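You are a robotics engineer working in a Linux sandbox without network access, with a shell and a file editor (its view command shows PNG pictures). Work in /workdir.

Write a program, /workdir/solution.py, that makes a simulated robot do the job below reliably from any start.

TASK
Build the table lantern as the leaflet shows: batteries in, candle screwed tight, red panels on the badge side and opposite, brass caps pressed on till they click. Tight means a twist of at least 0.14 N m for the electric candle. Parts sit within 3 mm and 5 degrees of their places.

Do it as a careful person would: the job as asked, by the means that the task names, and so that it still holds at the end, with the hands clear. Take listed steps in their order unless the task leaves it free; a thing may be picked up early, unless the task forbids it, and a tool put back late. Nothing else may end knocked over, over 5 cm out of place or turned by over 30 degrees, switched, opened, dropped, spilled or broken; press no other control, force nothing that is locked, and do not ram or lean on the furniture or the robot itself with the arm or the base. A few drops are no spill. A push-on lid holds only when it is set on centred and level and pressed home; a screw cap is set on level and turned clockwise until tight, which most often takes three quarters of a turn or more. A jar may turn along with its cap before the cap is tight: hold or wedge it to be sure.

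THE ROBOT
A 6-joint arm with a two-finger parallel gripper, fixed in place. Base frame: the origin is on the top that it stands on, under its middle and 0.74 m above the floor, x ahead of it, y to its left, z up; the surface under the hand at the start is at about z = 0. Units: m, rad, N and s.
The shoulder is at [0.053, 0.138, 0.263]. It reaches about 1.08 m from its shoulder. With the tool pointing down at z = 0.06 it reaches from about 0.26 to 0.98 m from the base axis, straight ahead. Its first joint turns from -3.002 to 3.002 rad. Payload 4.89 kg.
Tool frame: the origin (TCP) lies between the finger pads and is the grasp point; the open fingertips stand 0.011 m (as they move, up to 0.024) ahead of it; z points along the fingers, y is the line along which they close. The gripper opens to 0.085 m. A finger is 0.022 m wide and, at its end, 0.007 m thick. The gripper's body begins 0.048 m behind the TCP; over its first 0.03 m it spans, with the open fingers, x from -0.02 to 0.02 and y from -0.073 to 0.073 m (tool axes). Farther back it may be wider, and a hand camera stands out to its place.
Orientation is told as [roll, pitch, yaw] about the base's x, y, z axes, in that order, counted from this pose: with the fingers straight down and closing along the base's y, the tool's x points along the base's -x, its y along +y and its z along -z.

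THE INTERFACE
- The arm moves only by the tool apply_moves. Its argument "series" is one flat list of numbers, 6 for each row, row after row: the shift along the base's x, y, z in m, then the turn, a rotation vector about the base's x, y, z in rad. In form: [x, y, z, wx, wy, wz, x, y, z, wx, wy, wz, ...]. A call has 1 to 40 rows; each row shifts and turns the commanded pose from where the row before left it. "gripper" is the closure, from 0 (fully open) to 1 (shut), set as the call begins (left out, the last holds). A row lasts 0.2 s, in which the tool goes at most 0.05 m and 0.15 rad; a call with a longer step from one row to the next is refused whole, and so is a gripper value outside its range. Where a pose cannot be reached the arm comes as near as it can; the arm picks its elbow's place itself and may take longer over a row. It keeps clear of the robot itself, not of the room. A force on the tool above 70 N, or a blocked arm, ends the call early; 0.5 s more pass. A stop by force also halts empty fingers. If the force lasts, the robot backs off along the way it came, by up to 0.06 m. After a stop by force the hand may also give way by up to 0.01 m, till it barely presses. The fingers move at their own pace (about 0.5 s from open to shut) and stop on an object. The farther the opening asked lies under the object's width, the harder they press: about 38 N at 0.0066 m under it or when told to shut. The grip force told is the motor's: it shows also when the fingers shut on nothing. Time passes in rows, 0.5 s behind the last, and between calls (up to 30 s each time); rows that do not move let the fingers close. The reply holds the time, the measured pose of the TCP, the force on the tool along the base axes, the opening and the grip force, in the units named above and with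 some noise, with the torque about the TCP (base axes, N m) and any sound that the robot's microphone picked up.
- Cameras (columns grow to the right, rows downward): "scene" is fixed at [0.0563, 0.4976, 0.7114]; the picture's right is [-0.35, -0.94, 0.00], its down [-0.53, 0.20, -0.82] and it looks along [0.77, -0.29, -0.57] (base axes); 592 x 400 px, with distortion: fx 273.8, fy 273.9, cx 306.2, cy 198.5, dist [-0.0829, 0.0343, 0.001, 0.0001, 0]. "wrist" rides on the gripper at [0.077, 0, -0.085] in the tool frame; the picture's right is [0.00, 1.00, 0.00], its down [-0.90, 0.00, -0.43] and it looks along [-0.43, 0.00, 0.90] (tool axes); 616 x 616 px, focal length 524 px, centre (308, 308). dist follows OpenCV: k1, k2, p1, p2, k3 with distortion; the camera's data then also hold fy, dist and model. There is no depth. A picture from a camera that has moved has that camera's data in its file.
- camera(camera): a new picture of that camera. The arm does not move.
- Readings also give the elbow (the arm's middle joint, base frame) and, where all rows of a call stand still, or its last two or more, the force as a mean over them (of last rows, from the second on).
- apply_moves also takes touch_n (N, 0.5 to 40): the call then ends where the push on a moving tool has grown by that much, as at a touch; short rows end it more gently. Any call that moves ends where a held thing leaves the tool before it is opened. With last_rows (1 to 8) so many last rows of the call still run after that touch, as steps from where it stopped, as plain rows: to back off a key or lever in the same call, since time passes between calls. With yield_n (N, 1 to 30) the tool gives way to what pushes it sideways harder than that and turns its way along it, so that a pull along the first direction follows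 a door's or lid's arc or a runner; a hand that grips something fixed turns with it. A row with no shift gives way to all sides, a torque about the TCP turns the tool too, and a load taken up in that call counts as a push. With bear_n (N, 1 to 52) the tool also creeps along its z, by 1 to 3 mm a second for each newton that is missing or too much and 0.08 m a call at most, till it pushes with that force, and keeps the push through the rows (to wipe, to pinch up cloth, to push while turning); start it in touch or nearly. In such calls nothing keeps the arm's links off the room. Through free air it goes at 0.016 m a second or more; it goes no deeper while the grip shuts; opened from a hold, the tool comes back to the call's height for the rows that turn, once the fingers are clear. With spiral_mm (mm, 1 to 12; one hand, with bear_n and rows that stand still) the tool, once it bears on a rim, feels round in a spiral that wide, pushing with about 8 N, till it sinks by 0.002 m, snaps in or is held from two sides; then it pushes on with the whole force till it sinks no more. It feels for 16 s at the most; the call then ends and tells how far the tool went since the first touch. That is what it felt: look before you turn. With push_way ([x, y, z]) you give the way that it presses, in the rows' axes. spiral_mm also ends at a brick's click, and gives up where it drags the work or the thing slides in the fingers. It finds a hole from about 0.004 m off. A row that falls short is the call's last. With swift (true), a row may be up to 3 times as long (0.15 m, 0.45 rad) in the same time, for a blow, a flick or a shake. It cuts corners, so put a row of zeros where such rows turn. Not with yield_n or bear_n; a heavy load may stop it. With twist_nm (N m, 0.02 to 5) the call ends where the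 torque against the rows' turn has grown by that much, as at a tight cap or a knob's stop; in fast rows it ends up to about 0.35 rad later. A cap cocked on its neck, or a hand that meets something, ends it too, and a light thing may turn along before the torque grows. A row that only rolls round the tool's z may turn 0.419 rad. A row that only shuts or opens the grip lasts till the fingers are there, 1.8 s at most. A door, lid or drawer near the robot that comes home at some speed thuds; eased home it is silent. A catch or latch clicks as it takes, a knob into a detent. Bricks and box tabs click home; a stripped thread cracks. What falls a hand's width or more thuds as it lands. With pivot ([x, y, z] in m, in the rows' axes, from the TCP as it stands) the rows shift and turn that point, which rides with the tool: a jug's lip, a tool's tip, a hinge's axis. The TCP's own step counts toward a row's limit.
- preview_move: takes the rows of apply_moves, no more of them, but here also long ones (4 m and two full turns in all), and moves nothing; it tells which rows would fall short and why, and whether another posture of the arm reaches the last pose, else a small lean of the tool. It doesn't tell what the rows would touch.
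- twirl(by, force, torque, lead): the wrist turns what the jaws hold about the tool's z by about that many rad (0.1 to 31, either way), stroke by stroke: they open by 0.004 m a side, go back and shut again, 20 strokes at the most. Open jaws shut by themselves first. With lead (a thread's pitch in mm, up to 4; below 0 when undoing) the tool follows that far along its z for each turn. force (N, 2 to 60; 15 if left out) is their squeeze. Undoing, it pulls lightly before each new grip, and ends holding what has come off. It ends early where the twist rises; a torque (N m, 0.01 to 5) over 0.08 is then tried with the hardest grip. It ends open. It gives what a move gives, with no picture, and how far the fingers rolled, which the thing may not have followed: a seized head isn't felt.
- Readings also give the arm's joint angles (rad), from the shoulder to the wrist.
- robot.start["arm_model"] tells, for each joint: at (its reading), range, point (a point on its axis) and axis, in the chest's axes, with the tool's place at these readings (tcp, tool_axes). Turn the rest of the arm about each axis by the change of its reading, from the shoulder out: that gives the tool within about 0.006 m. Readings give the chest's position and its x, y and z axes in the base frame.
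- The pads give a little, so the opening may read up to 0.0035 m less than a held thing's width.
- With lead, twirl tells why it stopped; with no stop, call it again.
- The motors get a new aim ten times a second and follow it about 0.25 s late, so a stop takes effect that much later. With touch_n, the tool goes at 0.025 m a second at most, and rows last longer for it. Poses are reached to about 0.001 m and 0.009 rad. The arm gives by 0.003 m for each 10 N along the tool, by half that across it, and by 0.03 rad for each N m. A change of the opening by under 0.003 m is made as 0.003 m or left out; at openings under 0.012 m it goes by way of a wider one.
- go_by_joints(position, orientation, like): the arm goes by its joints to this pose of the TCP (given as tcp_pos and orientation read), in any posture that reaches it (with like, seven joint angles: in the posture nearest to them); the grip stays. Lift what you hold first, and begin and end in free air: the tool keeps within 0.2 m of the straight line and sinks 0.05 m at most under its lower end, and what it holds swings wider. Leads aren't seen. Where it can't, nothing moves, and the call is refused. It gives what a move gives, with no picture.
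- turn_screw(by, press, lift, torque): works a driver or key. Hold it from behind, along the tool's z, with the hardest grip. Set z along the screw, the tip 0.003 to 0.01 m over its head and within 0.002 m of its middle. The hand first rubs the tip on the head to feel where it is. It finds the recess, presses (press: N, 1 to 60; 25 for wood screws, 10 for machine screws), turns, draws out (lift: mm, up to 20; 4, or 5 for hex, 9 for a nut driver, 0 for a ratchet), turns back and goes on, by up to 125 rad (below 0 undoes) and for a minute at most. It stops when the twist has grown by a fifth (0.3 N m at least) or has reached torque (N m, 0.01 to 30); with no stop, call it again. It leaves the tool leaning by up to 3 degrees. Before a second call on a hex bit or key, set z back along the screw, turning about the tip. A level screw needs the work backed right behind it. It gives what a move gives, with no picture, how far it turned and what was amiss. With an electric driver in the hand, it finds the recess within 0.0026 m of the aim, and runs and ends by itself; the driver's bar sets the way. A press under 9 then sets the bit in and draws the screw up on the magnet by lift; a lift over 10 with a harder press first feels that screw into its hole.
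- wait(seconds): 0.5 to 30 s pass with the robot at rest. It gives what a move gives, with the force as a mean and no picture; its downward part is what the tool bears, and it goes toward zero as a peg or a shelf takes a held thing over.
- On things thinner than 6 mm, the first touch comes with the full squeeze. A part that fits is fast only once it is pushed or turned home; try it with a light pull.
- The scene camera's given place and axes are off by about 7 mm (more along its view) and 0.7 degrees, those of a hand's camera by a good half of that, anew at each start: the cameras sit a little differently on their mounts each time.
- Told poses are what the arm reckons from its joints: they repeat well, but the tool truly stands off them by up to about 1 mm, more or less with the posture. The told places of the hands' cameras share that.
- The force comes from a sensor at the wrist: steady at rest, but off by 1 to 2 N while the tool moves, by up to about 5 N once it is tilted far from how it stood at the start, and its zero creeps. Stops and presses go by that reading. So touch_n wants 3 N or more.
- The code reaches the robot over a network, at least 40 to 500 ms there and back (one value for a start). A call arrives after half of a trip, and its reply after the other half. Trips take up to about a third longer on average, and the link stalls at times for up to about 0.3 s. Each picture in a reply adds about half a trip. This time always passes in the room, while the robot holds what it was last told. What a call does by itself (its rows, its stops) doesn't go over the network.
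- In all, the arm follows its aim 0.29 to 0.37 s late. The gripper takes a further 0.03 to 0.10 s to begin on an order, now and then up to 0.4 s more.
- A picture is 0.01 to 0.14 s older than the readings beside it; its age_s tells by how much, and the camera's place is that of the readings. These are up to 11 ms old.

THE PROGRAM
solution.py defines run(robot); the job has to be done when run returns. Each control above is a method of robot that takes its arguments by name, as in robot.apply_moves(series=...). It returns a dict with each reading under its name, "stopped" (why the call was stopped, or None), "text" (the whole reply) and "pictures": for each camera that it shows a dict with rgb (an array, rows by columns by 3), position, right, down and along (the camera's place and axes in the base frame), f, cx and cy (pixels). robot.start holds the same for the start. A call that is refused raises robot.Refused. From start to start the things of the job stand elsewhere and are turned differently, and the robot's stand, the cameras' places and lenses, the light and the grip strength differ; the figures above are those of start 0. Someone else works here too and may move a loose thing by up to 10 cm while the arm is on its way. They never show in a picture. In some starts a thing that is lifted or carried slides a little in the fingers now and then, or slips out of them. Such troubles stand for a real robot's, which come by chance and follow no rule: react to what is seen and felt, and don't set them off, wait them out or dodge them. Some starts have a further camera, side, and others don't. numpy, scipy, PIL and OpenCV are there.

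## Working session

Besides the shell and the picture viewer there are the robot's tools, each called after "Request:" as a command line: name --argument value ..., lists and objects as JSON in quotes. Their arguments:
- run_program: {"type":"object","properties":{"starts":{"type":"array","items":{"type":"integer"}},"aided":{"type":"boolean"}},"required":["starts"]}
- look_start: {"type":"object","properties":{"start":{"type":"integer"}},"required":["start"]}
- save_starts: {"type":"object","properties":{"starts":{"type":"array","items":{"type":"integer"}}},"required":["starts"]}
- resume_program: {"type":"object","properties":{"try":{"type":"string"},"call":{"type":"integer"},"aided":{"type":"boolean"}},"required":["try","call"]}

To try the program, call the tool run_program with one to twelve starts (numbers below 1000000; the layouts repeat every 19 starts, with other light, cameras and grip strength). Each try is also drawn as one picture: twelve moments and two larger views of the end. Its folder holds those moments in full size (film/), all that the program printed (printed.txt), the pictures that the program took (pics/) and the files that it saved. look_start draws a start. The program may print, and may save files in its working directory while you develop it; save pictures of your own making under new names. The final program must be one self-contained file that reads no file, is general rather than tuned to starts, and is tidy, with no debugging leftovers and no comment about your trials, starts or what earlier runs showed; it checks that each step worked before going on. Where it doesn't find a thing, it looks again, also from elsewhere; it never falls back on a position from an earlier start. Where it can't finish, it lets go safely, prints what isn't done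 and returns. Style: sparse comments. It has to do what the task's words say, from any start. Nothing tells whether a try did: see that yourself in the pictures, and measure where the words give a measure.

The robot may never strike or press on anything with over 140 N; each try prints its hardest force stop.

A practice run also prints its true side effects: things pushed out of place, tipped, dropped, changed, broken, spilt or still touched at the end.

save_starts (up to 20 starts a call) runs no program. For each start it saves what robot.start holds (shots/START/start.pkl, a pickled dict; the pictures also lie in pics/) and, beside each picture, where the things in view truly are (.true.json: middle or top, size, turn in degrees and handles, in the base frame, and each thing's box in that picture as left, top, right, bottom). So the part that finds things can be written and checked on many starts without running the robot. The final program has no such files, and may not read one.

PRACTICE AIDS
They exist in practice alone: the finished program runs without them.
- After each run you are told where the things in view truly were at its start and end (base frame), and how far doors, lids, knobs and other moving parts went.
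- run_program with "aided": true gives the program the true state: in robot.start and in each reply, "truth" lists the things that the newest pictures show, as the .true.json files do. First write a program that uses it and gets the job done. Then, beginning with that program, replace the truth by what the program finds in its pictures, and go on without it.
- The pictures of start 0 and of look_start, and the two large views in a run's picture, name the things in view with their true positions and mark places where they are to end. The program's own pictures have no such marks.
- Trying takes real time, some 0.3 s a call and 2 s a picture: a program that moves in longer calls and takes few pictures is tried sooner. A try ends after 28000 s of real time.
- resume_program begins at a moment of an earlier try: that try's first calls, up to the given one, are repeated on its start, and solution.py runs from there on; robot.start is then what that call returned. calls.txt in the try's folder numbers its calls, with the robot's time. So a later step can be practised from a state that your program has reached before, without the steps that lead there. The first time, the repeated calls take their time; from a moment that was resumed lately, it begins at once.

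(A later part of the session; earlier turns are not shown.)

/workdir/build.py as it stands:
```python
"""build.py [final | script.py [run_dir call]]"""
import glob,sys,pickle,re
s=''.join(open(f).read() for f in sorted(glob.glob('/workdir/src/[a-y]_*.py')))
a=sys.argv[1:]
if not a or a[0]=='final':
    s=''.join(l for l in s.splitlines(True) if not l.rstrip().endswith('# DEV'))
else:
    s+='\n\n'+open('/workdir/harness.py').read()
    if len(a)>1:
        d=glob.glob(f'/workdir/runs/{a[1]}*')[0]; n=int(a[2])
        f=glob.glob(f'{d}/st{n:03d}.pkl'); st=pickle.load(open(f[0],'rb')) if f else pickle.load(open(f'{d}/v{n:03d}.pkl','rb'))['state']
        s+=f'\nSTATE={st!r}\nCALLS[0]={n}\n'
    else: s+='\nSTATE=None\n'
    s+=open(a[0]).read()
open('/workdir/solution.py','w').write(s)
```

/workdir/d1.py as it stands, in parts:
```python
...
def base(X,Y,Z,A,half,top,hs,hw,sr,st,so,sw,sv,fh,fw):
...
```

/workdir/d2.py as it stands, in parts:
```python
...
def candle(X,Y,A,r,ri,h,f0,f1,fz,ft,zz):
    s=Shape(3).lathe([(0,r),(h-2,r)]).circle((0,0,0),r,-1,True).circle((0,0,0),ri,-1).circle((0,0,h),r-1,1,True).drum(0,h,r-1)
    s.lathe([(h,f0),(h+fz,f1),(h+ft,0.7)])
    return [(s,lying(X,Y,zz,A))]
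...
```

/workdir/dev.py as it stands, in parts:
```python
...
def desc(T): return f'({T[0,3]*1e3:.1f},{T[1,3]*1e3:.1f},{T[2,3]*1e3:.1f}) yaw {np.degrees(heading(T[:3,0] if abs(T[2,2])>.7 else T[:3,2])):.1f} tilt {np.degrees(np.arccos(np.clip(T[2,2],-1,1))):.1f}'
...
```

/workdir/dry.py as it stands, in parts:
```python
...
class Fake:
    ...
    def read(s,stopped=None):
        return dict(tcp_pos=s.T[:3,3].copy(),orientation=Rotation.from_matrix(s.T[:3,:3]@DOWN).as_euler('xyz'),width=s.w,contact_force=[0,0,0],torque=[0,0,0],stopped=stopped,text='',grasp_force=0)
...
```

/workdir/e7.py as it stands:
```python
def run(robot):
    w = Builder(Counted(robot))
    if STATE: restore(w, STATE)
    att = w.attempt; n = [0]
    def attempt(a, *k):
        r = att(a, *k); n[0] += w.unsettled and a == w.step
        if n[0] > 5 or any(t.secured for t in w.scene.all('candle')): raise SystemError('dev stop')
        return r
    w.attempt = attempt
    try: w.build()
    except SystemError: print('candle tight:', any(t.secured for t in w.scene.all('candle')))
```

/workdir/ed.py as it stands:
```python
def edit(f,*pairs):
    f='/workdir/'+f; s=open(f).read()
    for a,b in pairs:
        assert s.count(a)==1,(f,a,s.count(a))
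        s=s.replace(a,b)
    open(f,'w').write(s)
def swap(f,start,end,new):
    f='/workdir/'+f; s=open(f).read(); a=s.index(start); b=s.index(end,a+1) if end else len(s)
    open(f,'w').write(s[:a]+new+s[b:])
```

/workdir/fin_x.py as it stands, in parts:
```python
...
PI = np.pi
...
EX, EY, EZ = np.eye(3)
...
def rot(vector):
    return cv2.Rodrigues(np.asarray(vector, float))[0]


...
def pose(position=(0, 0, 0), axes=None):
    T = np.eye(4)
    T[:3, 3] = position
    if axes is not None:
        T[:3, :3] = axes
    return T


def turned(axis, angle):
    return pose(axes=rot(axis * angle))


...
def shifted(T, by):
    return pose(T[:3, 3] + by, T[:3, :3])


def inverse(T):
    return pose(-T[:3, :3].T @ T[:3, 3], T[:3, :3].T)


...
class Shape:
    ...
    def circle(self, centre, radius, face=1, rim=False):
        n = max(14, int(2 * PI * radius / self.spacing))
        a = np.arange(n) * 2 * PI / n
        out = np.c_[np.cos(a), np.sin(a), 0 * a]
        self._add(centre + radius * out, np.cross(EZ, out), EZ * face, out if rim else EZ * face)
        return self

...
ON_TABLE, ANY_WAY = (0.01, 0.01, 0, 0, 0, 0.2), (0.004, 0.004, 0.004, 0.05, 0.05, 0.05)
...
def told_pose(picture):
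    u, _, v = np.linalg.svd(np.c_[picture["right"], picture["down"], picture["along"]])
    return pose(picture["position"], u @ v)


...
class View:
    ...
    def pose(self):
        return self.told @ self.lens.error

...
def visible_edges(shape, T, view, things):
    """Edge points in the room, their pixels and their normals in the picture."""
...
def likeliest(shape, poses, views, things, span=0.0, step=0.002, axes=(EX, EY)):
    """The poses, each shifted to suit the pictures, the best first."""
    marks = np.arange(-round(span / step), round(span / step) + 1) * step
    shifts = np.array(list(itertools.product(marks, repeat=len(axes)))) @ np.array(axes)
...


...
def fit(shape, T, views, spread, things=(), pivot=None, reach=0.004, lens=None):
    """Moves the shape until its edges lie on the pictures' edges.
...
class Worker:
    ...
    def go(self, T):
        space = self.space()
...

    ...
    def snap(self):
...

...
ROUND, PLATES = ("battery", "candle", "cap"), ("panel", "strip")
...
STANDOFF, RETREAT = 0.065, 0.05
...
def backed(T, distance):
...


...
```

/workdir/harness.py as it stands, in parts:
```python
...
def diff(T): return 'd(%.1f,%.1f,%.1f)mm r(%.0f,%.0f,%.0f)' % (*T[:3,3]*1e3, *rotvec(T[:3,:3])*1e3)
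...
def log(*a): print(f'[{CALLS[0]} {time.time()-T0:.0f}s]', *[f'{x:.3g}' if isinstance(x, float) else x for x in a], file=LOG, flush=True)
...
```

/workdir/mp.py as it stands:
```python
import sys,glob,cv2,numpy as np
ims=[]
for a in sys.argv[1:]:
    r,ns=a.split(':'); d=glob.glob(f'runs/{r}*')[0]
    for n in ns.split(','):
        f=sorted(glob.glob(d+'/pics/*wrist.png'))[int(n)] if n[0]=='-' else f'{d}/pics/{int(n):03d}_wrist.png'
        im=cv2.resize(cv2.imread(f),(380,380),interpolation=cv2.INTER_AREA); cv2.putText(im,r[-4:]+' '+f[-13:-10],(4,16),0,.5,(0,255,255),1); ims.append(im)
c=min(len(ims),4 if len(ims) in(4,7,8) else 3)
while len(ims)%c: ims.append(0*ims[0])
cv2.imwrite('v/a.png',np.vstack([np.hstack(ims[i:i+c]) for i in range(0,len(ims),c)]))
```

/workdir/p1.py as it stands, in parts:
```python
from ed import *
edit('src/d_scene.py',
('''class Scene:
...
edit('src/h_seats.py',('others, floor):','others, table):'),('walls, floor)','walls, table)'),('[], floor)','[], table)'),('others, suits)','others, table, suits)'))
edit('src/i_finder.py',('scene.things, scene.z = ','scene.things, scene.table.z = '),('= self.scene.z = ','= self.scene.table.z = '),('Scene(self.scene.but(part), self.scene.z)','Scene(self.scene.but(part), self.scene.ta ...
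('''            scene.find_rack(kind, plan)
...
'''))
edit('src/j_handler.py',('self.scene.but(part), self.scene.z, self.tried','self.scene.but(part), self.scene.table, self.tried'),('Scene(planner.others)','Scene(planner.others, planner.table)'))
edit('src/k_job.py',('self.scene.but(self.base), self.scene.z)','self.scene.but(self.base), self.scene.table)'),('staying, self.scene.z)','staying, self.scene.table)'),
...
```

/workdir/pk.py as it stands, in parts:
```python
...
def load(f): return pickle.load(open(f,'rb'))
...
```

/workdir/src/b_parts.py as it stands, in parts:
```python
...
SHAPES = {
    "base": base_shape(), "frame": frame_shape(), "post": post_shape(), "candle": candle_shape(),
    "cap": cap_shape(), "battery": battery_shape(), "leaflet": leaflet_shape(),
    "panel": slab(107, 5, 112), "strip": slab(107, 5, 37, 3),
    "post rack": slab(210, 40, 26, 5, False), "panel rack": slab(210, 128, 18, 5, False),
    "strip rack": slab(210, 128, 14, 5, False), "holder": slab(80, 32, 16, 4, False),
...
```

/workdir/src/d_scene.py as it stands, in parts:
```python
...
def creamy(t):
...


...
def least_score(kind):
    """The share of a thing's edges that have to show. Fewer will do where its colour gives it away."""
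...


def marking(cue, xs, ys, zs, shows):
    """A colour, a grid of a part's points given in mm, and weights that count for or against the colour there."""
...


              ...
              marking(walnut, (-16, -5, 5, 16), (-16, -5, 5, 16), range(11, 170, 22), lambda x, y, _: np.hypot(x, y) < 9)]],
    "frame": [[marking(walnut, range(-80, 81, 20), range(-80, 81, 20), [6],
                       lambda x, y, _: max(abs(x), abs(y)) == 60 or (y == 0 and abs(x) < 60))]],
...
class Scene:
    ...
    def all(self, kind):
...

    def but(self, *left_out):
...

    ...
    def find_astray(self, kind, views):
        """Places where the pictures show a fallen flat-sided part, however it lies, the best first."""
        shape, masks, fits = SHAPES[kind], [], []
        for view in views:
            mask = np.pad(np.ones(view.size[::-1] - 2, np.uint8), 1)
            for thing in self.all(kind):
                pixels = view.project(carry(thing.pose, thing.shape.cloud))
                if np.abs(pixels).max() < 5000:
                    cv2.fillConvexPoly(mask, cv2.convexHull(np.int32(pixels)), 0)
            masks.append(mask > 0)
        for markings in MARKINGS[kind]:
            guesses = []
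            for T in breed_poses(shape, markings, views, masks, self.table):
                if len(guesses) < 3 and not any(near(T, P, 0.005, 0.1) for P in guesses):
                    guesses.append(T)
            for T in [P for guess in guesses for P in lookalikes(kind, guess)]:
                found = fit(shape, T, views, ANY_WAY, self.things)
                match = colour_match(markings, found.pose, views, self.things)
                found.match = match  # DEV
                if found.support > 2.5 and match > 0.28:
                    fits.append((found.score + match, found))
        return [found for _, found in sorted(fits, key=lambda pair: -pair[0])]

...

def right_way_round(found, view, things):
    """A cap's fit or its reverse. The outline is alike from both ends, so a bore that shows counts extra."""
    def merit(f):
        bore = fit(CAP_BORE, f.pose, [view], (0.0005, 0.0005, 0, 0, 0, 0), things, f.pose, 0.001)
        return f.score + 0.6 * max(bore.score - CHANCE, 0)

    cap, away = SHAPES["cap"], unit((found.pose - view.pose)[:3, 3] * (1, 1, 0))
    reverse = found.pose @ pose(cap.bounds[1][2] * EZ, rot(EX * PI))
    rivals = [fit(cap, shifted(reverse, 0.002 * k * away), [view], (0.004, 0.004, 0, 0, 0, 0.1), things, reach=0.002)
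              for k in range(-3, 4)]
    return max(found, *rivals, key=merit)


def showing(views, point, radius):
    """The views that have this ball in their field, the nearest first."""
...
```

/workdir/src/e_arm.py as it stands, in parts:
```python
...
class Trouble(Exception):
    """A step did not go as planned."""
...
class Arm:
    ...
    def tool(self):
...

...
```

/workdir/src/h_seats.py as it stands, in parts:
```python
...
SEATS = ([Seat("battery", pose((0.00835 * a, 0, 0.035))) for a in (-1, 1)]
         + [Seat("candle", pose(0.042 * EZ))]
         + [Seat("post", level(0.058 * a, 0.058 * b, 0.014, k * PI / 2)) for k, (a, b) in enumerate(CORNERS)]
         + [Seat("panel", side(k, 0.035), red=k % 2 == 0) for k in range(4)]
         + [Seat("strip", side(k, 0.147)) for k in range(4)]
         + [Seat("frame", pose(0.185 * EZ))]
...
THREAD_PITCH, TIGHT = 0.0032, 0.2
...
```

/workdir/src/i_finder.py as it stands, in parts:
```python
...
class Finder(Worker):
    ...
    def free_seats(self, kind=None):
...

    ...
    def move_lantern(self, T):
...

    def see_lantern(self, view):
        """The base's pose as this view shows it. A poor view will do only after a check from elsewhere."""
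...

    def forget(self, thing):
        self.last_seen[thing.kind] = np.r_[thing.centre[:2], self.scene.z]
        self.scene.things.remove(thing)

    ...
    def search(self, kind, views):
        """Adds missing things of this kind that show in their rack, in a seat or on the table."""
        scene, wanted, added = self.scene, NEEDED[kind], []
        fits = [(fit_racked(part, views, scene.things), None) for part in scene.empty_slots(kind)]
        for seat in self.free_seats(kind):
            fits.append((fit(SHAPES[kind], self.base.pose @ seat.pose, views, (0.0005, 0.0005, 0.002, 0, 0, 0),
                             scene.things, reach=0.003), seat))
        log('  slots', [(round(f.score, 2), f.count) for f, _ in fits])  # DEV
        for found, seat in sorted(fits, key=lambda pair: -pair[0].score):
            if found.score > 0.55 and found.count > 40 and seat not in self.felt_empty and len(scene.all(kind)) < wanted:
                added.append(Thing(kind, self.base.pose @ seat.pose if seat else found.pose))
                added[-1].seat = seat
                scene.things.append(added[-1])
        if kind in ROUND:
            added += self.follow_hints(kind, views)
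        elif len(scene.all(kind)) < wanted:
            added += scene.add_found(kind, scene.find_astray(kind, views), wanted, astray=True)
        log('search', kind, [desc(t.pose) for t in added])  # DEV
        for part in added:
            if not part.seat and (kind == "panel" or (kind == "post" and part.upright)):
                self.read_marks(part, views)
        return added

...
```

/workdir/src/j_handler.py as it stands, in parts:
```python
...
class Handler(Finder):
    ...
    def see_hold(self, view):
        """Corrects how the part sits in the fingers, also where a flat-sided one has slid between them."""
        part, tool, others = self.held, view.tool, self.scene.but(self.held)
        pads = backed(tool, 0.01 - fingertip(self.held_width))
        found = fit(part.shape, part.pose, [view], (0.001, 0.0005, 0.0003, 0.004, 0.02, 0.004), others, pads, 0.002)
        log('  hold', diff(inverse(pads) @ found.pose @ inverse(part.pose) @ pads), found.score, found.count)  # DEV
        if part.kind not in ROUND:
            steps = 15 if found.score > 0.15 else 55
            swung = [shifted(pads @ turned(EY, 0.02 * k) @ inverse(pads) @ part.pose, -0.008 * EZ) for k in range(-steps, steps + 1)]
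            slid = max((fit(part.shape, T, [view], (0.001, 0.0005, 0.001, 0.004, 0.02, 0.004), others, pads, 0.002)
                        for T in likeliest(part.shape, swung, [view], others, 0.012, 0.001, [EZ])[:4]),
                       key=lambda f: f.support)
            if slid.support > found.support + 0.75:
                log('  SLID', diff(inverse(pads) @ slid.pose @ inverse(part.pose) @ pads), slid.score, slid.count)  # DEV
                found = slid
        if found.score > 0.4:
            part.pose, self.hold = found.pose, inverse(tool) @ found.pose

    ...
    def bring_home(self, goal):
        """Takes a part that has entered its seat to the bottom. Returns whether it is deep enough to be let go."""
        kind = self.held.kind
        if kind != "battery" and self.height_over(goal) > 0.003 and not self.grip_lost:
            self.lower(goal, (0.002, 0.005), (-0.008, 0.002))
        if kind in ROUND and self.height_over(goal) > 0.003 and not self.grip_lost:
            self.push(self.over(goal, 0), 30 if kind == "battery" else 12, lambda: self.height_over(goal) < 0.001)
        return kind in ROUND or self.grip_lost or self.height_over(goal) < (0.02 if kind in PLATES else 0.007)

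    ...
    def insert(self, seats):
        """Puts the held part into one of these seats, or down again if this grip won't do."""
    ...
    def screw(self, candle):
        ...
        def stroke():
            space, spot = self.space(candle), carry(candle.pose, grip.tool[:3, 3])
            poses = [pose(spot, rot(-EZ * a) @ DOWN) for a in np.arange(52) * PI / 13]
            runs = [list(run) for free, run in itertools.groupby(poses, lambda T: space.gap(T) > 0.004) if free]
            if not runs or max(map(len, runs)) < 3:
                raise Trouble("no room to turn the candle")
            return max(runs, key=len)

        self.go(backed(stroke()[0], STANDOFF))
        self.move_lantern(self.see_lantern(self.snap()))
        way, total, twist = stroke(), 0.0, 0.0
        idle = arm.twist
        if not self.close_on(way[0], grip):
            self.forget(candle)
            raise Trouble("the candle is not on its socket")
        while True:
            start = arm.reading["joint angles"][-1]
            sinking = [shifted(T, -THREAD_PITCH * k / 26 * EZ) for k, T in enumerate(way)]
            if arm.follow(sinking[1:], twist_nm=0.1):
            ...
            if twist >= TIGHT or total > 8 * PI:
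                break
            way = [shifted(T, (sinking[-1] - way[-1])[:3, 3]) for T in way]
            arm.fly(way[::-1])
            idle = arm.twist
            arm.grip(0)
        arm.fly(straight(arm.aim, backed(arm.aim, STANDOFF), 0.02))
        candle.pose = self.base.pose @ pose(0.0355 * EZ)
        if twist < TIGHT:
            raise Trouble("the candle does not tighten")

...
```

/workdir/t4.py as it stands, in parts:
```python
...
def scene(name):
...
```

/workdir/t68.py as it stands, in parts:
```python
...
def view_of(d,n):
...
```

```bash
cd /workdir && python3 - <<'E'
from ed import edit
edit('src/d_scene.py',('''def right_way_round(''','''def fit_on_socket(seat, views, others):
    """How a candle stands on its socket, and whether that is level and down on the thread."""
    shape, views = SHAPES["candle"], showing(views, seat[:3, 3], 0.1)[:4]
    leans = [pose()] + [turned(rot(EZ * a) @ EX, b) for a in np.arange(12) * PI / 6 for b in (0.1, 0.2, 0.3)]
    poses = likeliest(shape, [shifted(seat, 0.006 * EZ) @ lean for lean in leans], views, others, 0.012, 0.002, (EX, EY, EZ))
    found = max((fit(shape, T, views, ANY_WAY, others) for T in poses[:4] + [seat]), key=lambda f: f.support)
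    return found, found.pose[2, 2] > np.cos(0.08) and (found.pose - seat)[2, 3] < 0.007


def right_way_round('''))
E
cat > t78.py <<'E'
from t72 import *
def show(name,w,views):
    seat=w.base.pose@SEATS[2].pose; t=time.time()
    f,ok=fit_on_socket(seat,views,w.scene.but(*w.scene.all('candle')))
    return f'{name} {diff(inverse(seat)@f.pose)} {f.score:.2f} {f.count} {ok} {time.time()-t:.1f}s'
def one(d):
    L=open(d+'/log.txt').read().splitlines()
    k=next((k for k,l in enumerate(L) if 'SCREW' in l),None)
    if k is None: return
    n=[int(l[1:].split()[0]) for l in L[:k] if ' lantern d' in l][-1]
    w,v=view_of(d,n); out=show(d[5:],w,[v])
    p=[k for k,l in enumerate(L) if 'PRESS battery' in l]
    if p:
        w,v=view_of(d,int(L[p[-1]-1][1:].split()[0])); out+=' | empty %.2f'%fit_on_socket(w.base.pose@SEATS[2].pose,[v],w.scene.things)[0].score
    return out
if __name__=='__main__':
    w,v=view_of('runs/084_start1037',151); vs=[]
    for n in (181,186,188):
        f=f'runs/083_start1037/pics/{n}_wrist'; j=json.load(open(f+'.json')); j['rgb']=cv2.imread(f+'.png')[...,::-1]
        vs.append(View(j,w.lens,told_pose(j)@inverse(v.told)@v.tool,.064 if n==181 else .085))
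    print(show('bad',w,vs[:1])); print(show('bad',w,vs[1:]))
    with Pool(2) as p:
        for r in p.map(one,[d for d in sorted(glob.glob('runs/0[5-8]*')) if os.path.exists(d+'/log.txt')]):
            if r: print(r)
E
time python3 t78.py
```

```text
bad d(0.1,0.4,7.7)mm r(177,-222,-16) 0.73 229 False 1.0s
bad d(-0.1,0.1,7.6)mm r(169,-220,6) 0.73 463 False 2.1s
052_start171 d(0.3,0.4,-0.8)mm r(-1,0,0) 0.76 226 True 1.1s | empty 0.28
052_start172 d(0.1,-0.5,-0.7)mm r(3,1,-0) 0.68 225 True 1.1s | empty 0.27
052_start173 d(0.1,-0.6,-1.3)mm r(-1,-5,-0) 0.77 225 True 1.1s | empty 0.35
052_start174 d(0.1,-0.1,-0.6)mm r(-2,-1,0) 0.72 225 True 1.1s | empty 0.34
052_start175 d(-0.1,0.1,-0.7)mm r(-1,-0,-0) 0.75 224 True 1.0s | empty 0.21
052_start176 d(0.5,0.1,-0.6)mm r(-3,-1,-0) 0.72 224 True 1.0s | empty 0.33
053_start177 d(-0.2,0.2,-0.9)mm r(0,-2,-0) 0.76 224 True 1.0s | empty 0.25
053_start178 d(-0.1,0.4,-0.7)mm r(2,1,-0) 0.74 224 True 1.0s | empty 0.27
053_start179 d(-1.1,-0.0,-0.7)mm r(1,-2,0) 0.68 225 True 1.0s | empty 0.19
053_start180 d(-0.2,-0.2,-1.1)mm r(0,-1,-0) 0.71 223 True 1.0s | empty 0.24
053_start181 d(-0.4,0.2,-0.6)mm r(2,-1,0) 0.75 226 True 1.0s | empty 0.34
053_start182 d(0.2,0.0,-0.7)mm r(-3,-3,-0) 0.69 225 True 1.0s | empty 0.18
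054_start183 d(0.4,0.6,-0.7)mm r(3,-0,-0) 0.69 225 True 1.0s | empty 0.19
054_start184 d(-0.3,0.4,-0.7)mm r(1,3,0) 0.65 225 True 1.0s | empty 0.25
054_start185 d(-0.3,-0.5,-1.3)mm r(1,-2,0) 0.75 224 True 1.0s | empty 0.34
054_start186 d(0.0,-0.2,-0.7)mm r(4,0,0) 0.74 224 True 1.0s | empty 0.15
054_start187 d(-0.8,0.4,-0.9)mm r(3,2,0) 0.74 224 True 1.0s | empty 0.14
054_start188 d(0.0,-0.7,-0.9)mm r(-0,2,-0) 0.68 225 True 1.0s | empty 0.23
055_start189 d(-0.2,0.5,-0.9)mm r(4,-2,0) 0.67 224 True 1.0s | empty 0.33
055_start190 d(-1.0,0.3,-0.6)mm r(3,-1,-0) 0.70 226 True 1.0s | empty 0.19
055_start191 d(0.2,0.0,-0.7)mm r(2,4,0) 0.75 223 True 1.0s | empty 0.27
055_start192 d(0.0,-0.0,-0.4)mm r(-4,-1,0) 0.68 225 True 1.0s | empty 0.28
055_start202 d(0.8,0.2,-0.8)mm r(1,2,-0) 0.75 225 True 1.0s | empty 0.31
055_start203 d(-0.3,-0.3,-0.5)mm r(-3,3,0) 0.67 225 True 1.0s | empty 0.29
058_start1011 d(-0.1,0.5,-0.8)mm r(1,-4,-0) 0.68 224 True 1.0s | empty 0.23
058_start190 d(-0.7,-0.0,-0.7)mm r(1,1,0) 0.68 225 True 1.1s | empty 0.20
058_start202 d(2.2,-0.8,-1.0)mm r(2,2,0) 0.76 225 True 1.0s | empty 0.22
084_start1018 d(0.1,-0.3,-1.2)mm r(-2,-2,0) 0.76 225 True 1.1s | empty 0.34
084_start1037 d(0.3,0.4,-0.9)mm r(-3,1,-0) 0.74 225 True 1.0s | empty 0.23
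real	0m28.583s
user	0m47.962s
sys	0m3.016s
```

```bash
cd /workdir && python3 - <<'E'
from ed import edit
edit('src/i_finder.py',('''        for seat in self.free_seats(kind):
            fits.append((fit(SHAPES[kind], self.base.pose @ seat.pose, views, (0.0005, 0.0005, 0.002, 0, 0, 0),
                             scene.things, reach=0.003), seat))
''','''        for seat in self.free_seats(kind):
            place = self.base.pose @ seat.pose
            if kind == "candle":
                found, sits = fit_on_socket(place, views, scene.things)
                fits.append((found, seat if sits else None))
            else:
                fits.append((fit(SHAPES[kind], place, views, (0.0005, 0.0005, 0.002, 0, 0, 0), scene.things, reach=0.003), seat))
'''),('''    def forget(self, thing):''','''    def see_candle(self, candle):
        """Checks that the candle sits level on its socket. Returns how far it has gone down the thread."""
        view = self.snap()
        self.move_lantern(self.see_lantern(view))
        place = self.base.pose @ candle.seat.pose
        found, sits = fit_on_socket(place, [view], self.scene.but(candle))
        log('  candle', diff(inverse(place) @ found.pose), found.score, found.count)  # DEV
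        if not sits or found.score < least_score("candle"):
            self.forget(candle)
            raise Trouble("the candle does not sit level on its socket")
        return (place - found.pose)[2, 3]

    def forget(self, thing):'''))
edit('src/j_handler.py',('''also where a flat-sided one has slid between them."""''','''also where it has slid. Too little of a cap shows to tell that."""'''),
('''        if part.kind not in ROUND:
            steps = 15 if found.score > 0.15 else 55
''','''        if part.kind != "cap":
            steps = 15 if found.score > (0.4 if part.kind in ROUND else 0.15) else 55
            ways = [EZ, np.cross(EZ, tool[:3, 1])] if part.kind == "candle" else [EZ]
'''),('0.012, 0.001, [EZ])[:4]),','0.012, 0.001, ways)[:4]),'),
('''        return kind in ROUND or self.grip_lost or''','''        return kind in ("battery", "cap") or self.grip_lost or'''),
('''        self.go(backed(stroke()[0], STANDOFF))
        self.move_lantern(self.see_lantern(self.snap()))
''','''        self.go(backed(stroke()[0], STANDOFF))
        self.see_candle(candle)
'''),
('''        if twist < TIGHT:
            raise Trouble("the candle does not''','''        if twist < TIGHT or self.see_candle(candle) < THREAD_PITCH:
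            raise Trouble("the candle does not'''))
E
ls runs/084_start1037/st*; sed 's/    if STATE: restore(w, STATE)/    if STATE: restore(w, STATE); w.arm.lose_track()/' e7.py > e8.py; python3 build.py e8.py 084_start1037 138
```

```text
runs/084_start1037/st070.pkl
runs/084_start1037/st076.pkl
runs/084_start1037/st091.pkl
runs/084_start1037/st100.pkl
runs/084_start1037/st106.pkl
runs/084_start1037/st123.pkl
runs/084_start1037/st128.pkl
runs/084_start1037/st134.pkl
runs/084_start1037/st137.pkl
runs/084_start1037/st141.pkl
runs/084_start1037/st147.pklTraceback (most recent call last):
  File "/workdir/build.py", line 11, in <module>
    f=glob.glob(f'{d}/st{n:03d}.pkl'); st=pickle.load(open(f[0],'rb')) if f else pickle.load(open(f'{d}/v{n:03d}.pkl','rb'))['state']
                                                                                             ~~~~^^^^^^^^^^^^^^^^^^^^^^^^^^
FileNotFoundError: [Errno 2] No such file or directory: '/workdir/runs/084_start1037/v138.pkl'
```

Request:
resume_program --try "083_start1037" --call 133 --aided true

```text
start 1037: the program ran to its end; ended at 300 s after 1 calls; force stops 0; side effects: an candle is still touched; picture: runs/086_start1037/film.png
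truly, at the start (base frame, m): lantern base middle [0.668, -0.306, 0.048], turned -162.0 degrees; lantern battery middle [0.81, -0.438, 0.045], turned 70.0 degrees; lantern battery middle [0.753, -0.154, 0.045], turned -74.0 degrees; grooved post middle [0.59, -0.148, 0.122], turned 90.0 degrees; grooved post middle [0.59, -0.092, 0.122], turned 180.0 degrees; grooved post middle [0.59, -0.038, 0.122], turned 90.0 degrees; grooved post middle [0.59, 0.017, 0.122], turned 0.0 degrees; red paper panel middle [0.63, -0.665, 0.08], turned 180.0 degrees; lattice strip middle [0.795, -0.663, 0.043], turned 180.0 degrees; blue paper panel middle [0.63, -0.61, 0.08], turned -180.0 degrees; lattice strip middle [0.795, -0.608, 0.043], turned 180.0 degrees; red paper panel middle [0.63, -0.555, 0.08], turned 180.0 degrees; lattice strip middle [0.795, -0.553, 0.043], turned 180.0 degrees; blue paper panel middle [0.63, -0.495, 0.08], turned -180.0 degrees; lattice strip middle [0.795, -0.498, 0.043], turned 180.0 degrees; lantern top frame middle [0.815, -0.006, 0.045], turned 78.0 degrees
truly, at the end (base frame, m): lantern base middle [0.668, -0.306, 0.048], turned -162.0 degrees; grooved post middle [0.59, -0.148, 0.122], turned 90.0 degrees; grooved post middle [0.59, -0.092, 0.122], turned 180.0 degrees; grooved post middle [0.59, -0.038, 0.122], turned 90.0 degrees; grooved post middle [0.59, 0.017, 0.122], turned 0.0 degrees; red paper panel middle [0.63, -0.665, 0.08], turned 180.0 degrees; lattice strip middle [0.795, -0.663, 0.043], turned 180.0 degrees; blue paper panel middle [0.63, -0.61, 0.08], turned -180.0 degrees; lattice strip middle [0.795, -0.608, 0.043], turned 180.0 degrees; red paper panel middle [0.63, -0.555, 0.08], turned 180.0 degrees; lattice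 strip middle [0.795, -0.553, 0.043], turned 180.0 degrees; blue paper panel middle [0.63, -0.495, 0.08], turned -180.0 degrees; lattice strip middle [0.795, -0.498, 0.043], turned 180.0 degrees; lantern top frame middle [0.815, -0.006, 0.045], turned 78.0 degrees; electric candle middle [0.674, -0.293, 0.177], turned -117.0 degrees; corner cap middle [0.55, 0.068, 0.029], turned -39.0 degrees
time_s: 300.3
tcp_pos: [0.6641, -0.3121, 0.1778]
orientation: [-0.002, 1.206, -2.049]
contact_force: [0.0, -0.2, 4.0]
torque: [-0.47, 0.23, 0.02]
width: 0.048
grasp_force: 39.9
joint angles: [-0.986, 0.82, 0.0, 1.314, 1.23, 0.618, 0.571]
elbow: [0.2379, -0.2551, 0.5529]
joints allow a turn about the tool's z of: [2.443, -3.491]
chest position: [0.0, -0.0, 0.263]
chest axes: [[1.0, 0.0, 0.0], [0.0, 1.0, 0.0], [0.0, 0.0, 1.0]]
```

```bash
cd /workdir && python3 build.py e8.py 084_start1037 134 && tail -3 solution.py
```

```text
    w.attempt = attempt
    try: w.build()
    except SystemError: print('candle tight:', any(t.secured for t in w.scene.all('candle')))
```

Request:
resume_program --try "083_start1037" --call 133 --aided true

```text
start 1037: the program ran to its end; ended at 329 s after 11 calls; force stops 0; side effects: none; picture: runs/087_start1037/film.png
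truly, at the start (base frame, m): lantern base middle [0.668, -0.306, 0.048], turned -162.0 degrees; lantern battery middle [0.81, -0.438, 0.045], turned 70.0 degrees; lantern battery middle [0.753, -0.154, 0.045], turned -74.0 degrees; grooved post middle [0.59, -0.148, 0.122], turned 90.0 degrees; grooved post middle [0.59, -0.092, 0.122], turned 180.0 degrees; grooved post middle [0.59, -0.038, 0.122], turned 90.0 degrees; grooved post middle [0.59, 0.017, 0.122], turned 0.0 degrees; red paper panel middle [0.63, -0.665, 0.08], turned 180.0 degrees; lattice strip middle [0.795, -0.663, 0.043], turned 180.0 degrees; blue paper panel middle [0.63, -0.61, 0.08], turned -180.0 degrees; lattice strip middle [0.795, -0.608, 0.043], turned 180.0 degrees; red paper panel middle [0.63, -0.555, 0.08], turned 180.0 degrees; lattice strip middle [0.795, -0.553, 0.043], turned 180.0 degrees; blue paper panel middle [0.63, -0.495, 0.08], turned -180.0 degrees; lattice strip middle [0.795, -0.498, 0.043], turned 180.0 degrees; lantern top frame middle [0.815, -0.006, 0.045], turned 78.0 degrees
truly, at the end (base frame, m): lantern base middle [0.668, -0.306, 0.048], turned -162.0 degrees; lantern battery middle [0.676, -0.303, 0.08], turned -91.0 degrees; lantern battery middle [0.66, -0.308, 0.08], turned 124.0 degrees; grooved post middle [0.59, -0.148, 0.122], turned 90.0 degrees; grooved post middle [0.59, -0.092, 0.122], turned 180.0 degrees; grooved post middle [0.59, -0.038, 0.122], turned 90.0 degrees; grooved post middle [0.59, 0.017, 0.122], turned 0.0 degrees; red paper panel middle [0.63, -0.665, 0.08], turned 180.0 degrees; lattice strip middle [0.795, -0.663, 0.043], turned 180.0 degrees; blue paper panel middle [0.63, -0.61, 0.08], turned -180.0 degrees; lattice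 strip middle [0.795, -0.608, 0.043], turned 180.0 degrees; red paper panel middle [0.63, -0.555, 0.08], turned 180.0 degrees; lattice strip middle [0.795, -0.553, 0.043], turned 180.0 degrees; blue paper panel middle [0.63, -0.495, 0.08], turned -180.0 degrees; lattice strip middle [0.795, -0.498, 0.043], turned 180.0 degrees; lantern top frame middle [0.815, -0.006, 0.045], turned 78.0 degrees
setback: the candle slipped out of the fingers
setback: no candle can be reached
setback: no candle can be reached
setback: no candle can be reached
setback: no candle can be reached
setback: no candle can be reached
candle tight: False
```

```bash
cd /workdir && cut -c1-140 runs/087*/log.txt; python3 build.py e8.py 084_start1037 147
```

```text
[134 2s] PUT 2 [-0.98  0.92  1.33  1.35  0.62  0.57]
[136 7s] SETBACK the candle slipped out of the fingers
[141 14s]   slots [(0.17, 383)]
[145 23s]   hint candle (753.9,-624.5,58.0) yaw 60.6 tilt 90.0 0.455 -> 0.0992 ['(753.9,-624.5,58.0) yaw 60.6 tilt 90.0']
[145 23s] search candle ['(753.9,-624.5,58.0) yaw 60.6 tilt 90.0']
[145 24s] SETBACK no candle can be reached
[145 25s] SETBACK no candle can be reached
[145 26s] SETBACK no candle can be reached
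[145 27s] SETBACK no candle can be reached
[145 28s] SETBACK no candle can be reached
```

Request:
resume_program --try "083_start1037" --call 151 --aided true

```text
start 1037: the program ran to its end; ended at 449 s after 40 calls; force stops 0; side effects: none; picture: runs/088_start1037/film.png
truly, at the start (base frame, m): lantern base middle [0.668, -0.306, 0.048], turned -162.0 degrees; lantern battery middle [0.81, -0.438, 0.045], turned 70.0 degrees; lantern battery middle [0.753, -0.154, 0.045], turned -74.0 degrees; grooved post middle [0.59, -0.148, 0.122], turned 90.0 degrees; grooved post middle [0.59, -0.092, 0.122], turned 180.0 degrees; grooved post middle [0.59, -0.038, 0.122], turned 90.0 degrees; grooved post middle [0.59, 0.017, 0.122], turned 0.0 degrees; red paper panel middle [0.63, -0.665, 0.08], turned 180.0 degrees; lattice strip middle [0.795, -0.663, 0.043], turned 180.0 degrees; blue paper panel middle [0.63, -0.61, 0.08], turned -180.0 degrees; lattice strip middle [0.795, -0.608, 0.043], turned 180.0 degrees; red paper panel middle [0.63, -0.555, 0.08], turned 180.0 degrees; lattice strip middle [0.795, -0.553, 0.043], turned 180.0 degrees; blue paper panel middle [0.63, -0.495, 0.08], turned -180.0 degrees; lattice strip middle [0.795, -0.498, 0.043], turned 180.0 degrees; lantern top frame middle [0.815, -0.006, 0.045], turned 78.0 degrees
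truly, at the end (base frame, m): lantern base middle [0.667, -0.305, 0.048], turned -162.0 degrees; grooved post middle [0.59, -0.092, 0.122], turned 180.0 degrees; grooved post middle [0.59, -0.038, 0.122], turned 90.0 degrees; grooved post middle [0.59, 0.017, 0.122], turned 0.0 degrees; red paper panel middle [0.63, -0.665, 0.08], turned 180.0 degrees; lattice strip middle [0.795, -0.663, 0.043], turned 180.0 degrees; blue paper panel middle [0.63, -0.61, 0.08], turned -180.0 degrees; lattice strip middle [0.795, -0.608, 0.043], turned 180.0 degrees; red paper panel middle [0.63, -0.555, 0.08], turned 180.0 degrees; lattice strip middle [0.795, -0.553, 0.043], turned 180.0 degrees; blue paper panel middle [0.63, -0.495, 0.08], turned -180.0 degrees; lattice strip middle [0.795, -0.498, 0.043], turned 180.0 degrees; lantern top frame middle [0.815, -0.006, 0.045], turned 78.0 degrees; electric candle middle [0.667, -0.305, 0.103], turned -134.0 degrees; corner cap middle [0.638, -0.166, 0.029], turned 58.0 degrees; lantern leaflet middle [0.38, -0.371, 0.153], turned 80.0 degrees
setback: the candle does not sit level on its socket
candle tight: True
```

```bash
cd /workdir && cut -c1-140 runs/088*/log.txt
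```

```text
[151 47s]   lantern d(0.1,0.5,0.3)mm r(0,0,-1) 0.431 433
[151 48s]   candle d(0.1,-0.0,7.5)mm r(141,-214,2) 0.725 228
[151 48s] SETBACK the candle does not sit level on its socket
[156 54s]   slots [(0.73, 460)]
[156 55s] search candle ['(667.7,-305.3,69.6) yaw -163.8 tilt 14.7']
[156 55s] TAKE candle (667.7,-305.3,69.6) yaw -163.8 tilt 14.7 0.019 [-0.55  0.69  1.51  2.16  1.83  1.77]
[159 59s]   confirm d(-0.2,0.2,0.0)mm r(0,0,0) 0.671 225
[161 63s]   gripped 0.0476 d(0.2,0.2,-0.0)mm r(0,1,-1) [ 0.   0.1 -0.5] 39.1
[162 65s] PUT 2 [-0.66  0.65  1.58  2.23  1.57  2.17]
[165 70s]   hold d(-0.1,0.2,0.7)mm r(3,-4,-0) 0.733 175
[165 70s]   lantern d(-0.3,0.0,-0.1)mm r(0,0,-1) 0.852 135
[166 73s]   lower d(-0.6,0.7,1.3)mm r(0,-5,3) [ 0.6 -0.3  0.3]
[172 80s]   lantern d(0.3,0.2,-0.0)mm r(0,0,0) 0.744 432
[172 81s]   candle d(0.1,-0.1,-0.9)mm r(-3,0,0) 0.777 225
[174 84s]   gripped 0.048 d(0.7,-0.1,0.0)mm r(0,-2,4) [-2.6 -1.5  0.3] 39.9
[175 92s] SCREW 5.8 0.06 [0. 0. 0.]
[179 104s] SCREW 11.6 0.02 [ 0.  -0.8  0.7]
[184 112s]   twist 12.3 0.2
[184 112s] SCREW 12.3 0.2 [-0.4 -0.9  0.6]
[187 115s]   lantern d(0.3,-0.4,-0.1)mm r(0,0,1) 0.784 435
[187 116s]   candle d(-0.0,-0.2,-6.9)mm r(-4,1,1) 0.717 207
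```

```bash
cd /workdir && cut -c1-220 runs/087*/raw.txt | head -4; ls runs/087*/pics runs/087*/film | tr '\n' ' '
```

```text
135 apply 22 [ -156.06   -68.26   -66.82  1217.04 -1107.66   360.16] {} t 301.8 [ 664.2 -311.9  178. ] [0.002, 1.201, -2.045] F [-0.1, -1.0, 3.9] M [-0.39, 0.22, 0.05] w 0.0 33.1 None | joints allow a turn about the tool
136 apply 11 [  0.24  -0.05 -50.02   0.15   0.72   0.96] {'touch_n': 6} t 304.7 [ 664.3 -312.   128.6] [0.002, 1.201, -2.047] F [-0.3, 0.2, 3.7] M [-0.42, 0.2, -0.04] w 0.0 32.1 None | joints allow a turn about the tool'
137 apply 2 [0. 0. 0. 0. 0. 0.] {'gripper': 0.0} t 306.5 [ 664.3 -312.   128.5] [0.0, 1.201, -2.047] F [-0.1, 0.5, 3.7] M [-0.43, 0.21, -0.04] w 0.0852 0.1 None | mean force: [-0.1, 0.18, 3.83] joints allow a turn about 
138 apply 16 [  -70.49    43.57   152.95 -1326.11  -417.9   1300.45] {} t 310.6 [ 593.8 -268.5  281.4] [0.005, 0.0, -0.468] F [0.7, -0.5, -0.6] M [0.06, 0.09, 0.01] w 0.0852 0.1 None | joints allow a turn about the tool'
runs/087_start1037/film: 00_292s.png 01_292s.png 02_311s.png 03_311s.png 04_311s.png 05_311s.png 06_328s.png 07_328s.png 08_328s.png 09_328s.png 10_329s.png 11_329s.png  runs/087_start1037/pics: 166_wrist.json 166_wrist.png 168_wrist.json 168_wrist.png 170_wrist.json 170_wrist.png 173_wrist.json 173_wrist.png 
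```

View /workdir/runs/087_start1037/film.png

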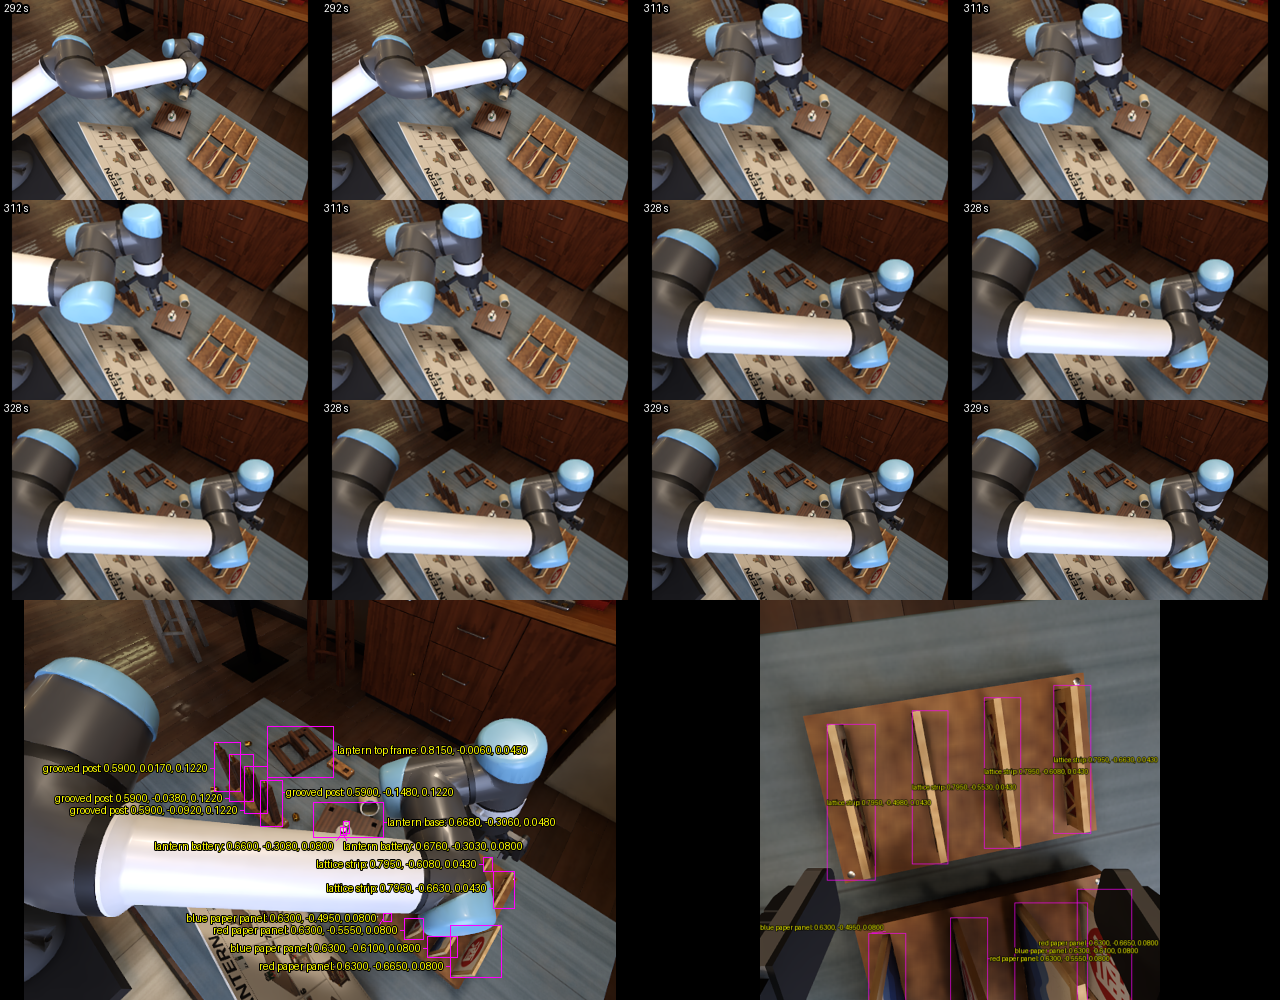

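```bash
cd /workdir && python3 mp.py 087:166,168,170
```

```text
(no output)
```

View /workdir/v/a.png

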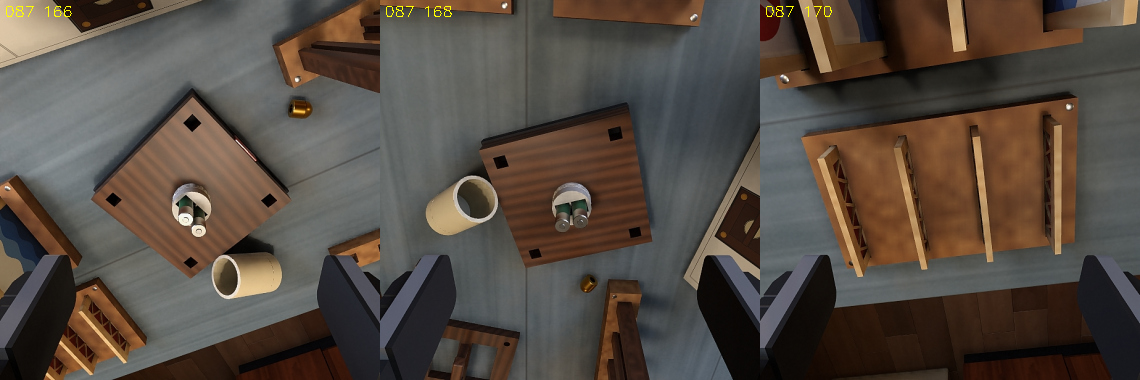

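```bash
cd /workdir && python3 - <<'E'
import glob,re
n=0
for f in sorted(glob.glob('runs/0[3-8]*/log.txt')):
    for l in open(f):
        m=re.search(r"hint (\w+) (\(.*?\)) .*? ([\d.]+) -> ([\d.e-]+) \[(.*)\]",l)
        if m:
            n+=1
            if m[2] in m[5] and float(m[4])<.45: print(f[5:-8],l.strip()[:150])
print(n)
E
python3 - <<'E'
import sys; sys.path.insert(0,'/workdir')
from ed import edit
edit('src/d_scene.py',('''    "frame": [[marking(walnut, range(-80''','''    "candle": [[marking(creamy, *[range(-32, 33, 16)] * 2, range(7, 70, 14), lambda x, y, _: np.hypot(x, y) < 24)]],
    "battery": [[marking(green, *[(-10, -3, 3, 10)] * 2, range(3, 50, 7), lambda x, y, z: np.hypot(x, y) < 7 and z < 34)]],
    "frame": [[marking(walnut, range(-80'''),('show a fallen flat-sided part, however','show a fallen part, however'))
E
cat > t79.py <<'E'
from t72 import *
d='runs/087_start1037'; print(sorted(glob.glob(d+'/v*.pkl')))
w,_=view_of(d,141); vs=[view_of(d,n)[1] for n in (139,141)]
for v in vs: v.lens=w.lens
t=time.time(); fs=w.scene.find_astray('candle',vs); print(time.time()-t)
for f in fs: print(desc(f.pose),round(f.score,2),f.count,round(f.match,2))
ims=[]
for v in vs:
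    im=np.ascontiguousarray(v.rgb[...,::-1]); im[creamy(v.tints),0]=255
    for f in fs[:1]:
        for u in visible_edges(SHAPES['candle'],f.pose,v,[])[1]: cv2.circle(im,tuple(np.round(u).astype(int)),1,(0,255,0),-1)
    ims.append(im)
cv2.imwrite('v/a.png',np.hstack(ims))
E
python3 t79.py
```

```text
044_start135 [560 2144s]   hint cap (835.6,-179.2,44.1) yaw 90.3 tilt 90.0 0.603 -> 0.24 ['(835.6,-179.2,44.1) yaw 90.3 tilt 90.0']
047_start149 [54 308s]   hint cap (854.5,-275.9,29.1) yaw -102.2 tilt 90.0 0.558 -> 0.363 ['(854.5,-275.9,29.1) yaw -102.2 tilt 90.0']
054_start188 [488 1481s]   hint cap (389.8,-206.5,20.1) yaw -0.0 tilt 0.0 0.531 -> 0.363 ['(389.8,-206.5,20.1) yaw -0.0 tilt 0.0']
081_start206 [56 208s]   hint cap (856.5,-275.5,29.1) yaw -101.8 tilt 90.0 0.671 -> 0.37 ['(856.5,-275.5,29.1) yaw -101.8 tilt 90.0']
087_start1037 [145 23s]   hint candle (753.9,-624.5,58.0) yaw 60.6 tilt 90.0 0.455 -> 0.0992 ['(753.9,-624.5,58.0) yaw 60.6 tilt 90.0']
610
['runs/087_start1037/v139.pkl', 'runs/087_start1037/v141.pkl', 'runs/087_start1037/v143.pkl', 'runs/087_start1037/v145.pkl']
1.7796874046325684
(761.8,-310.5,74.1) yaw 42.3 tilt 119.4 0.8 352 0.31
```

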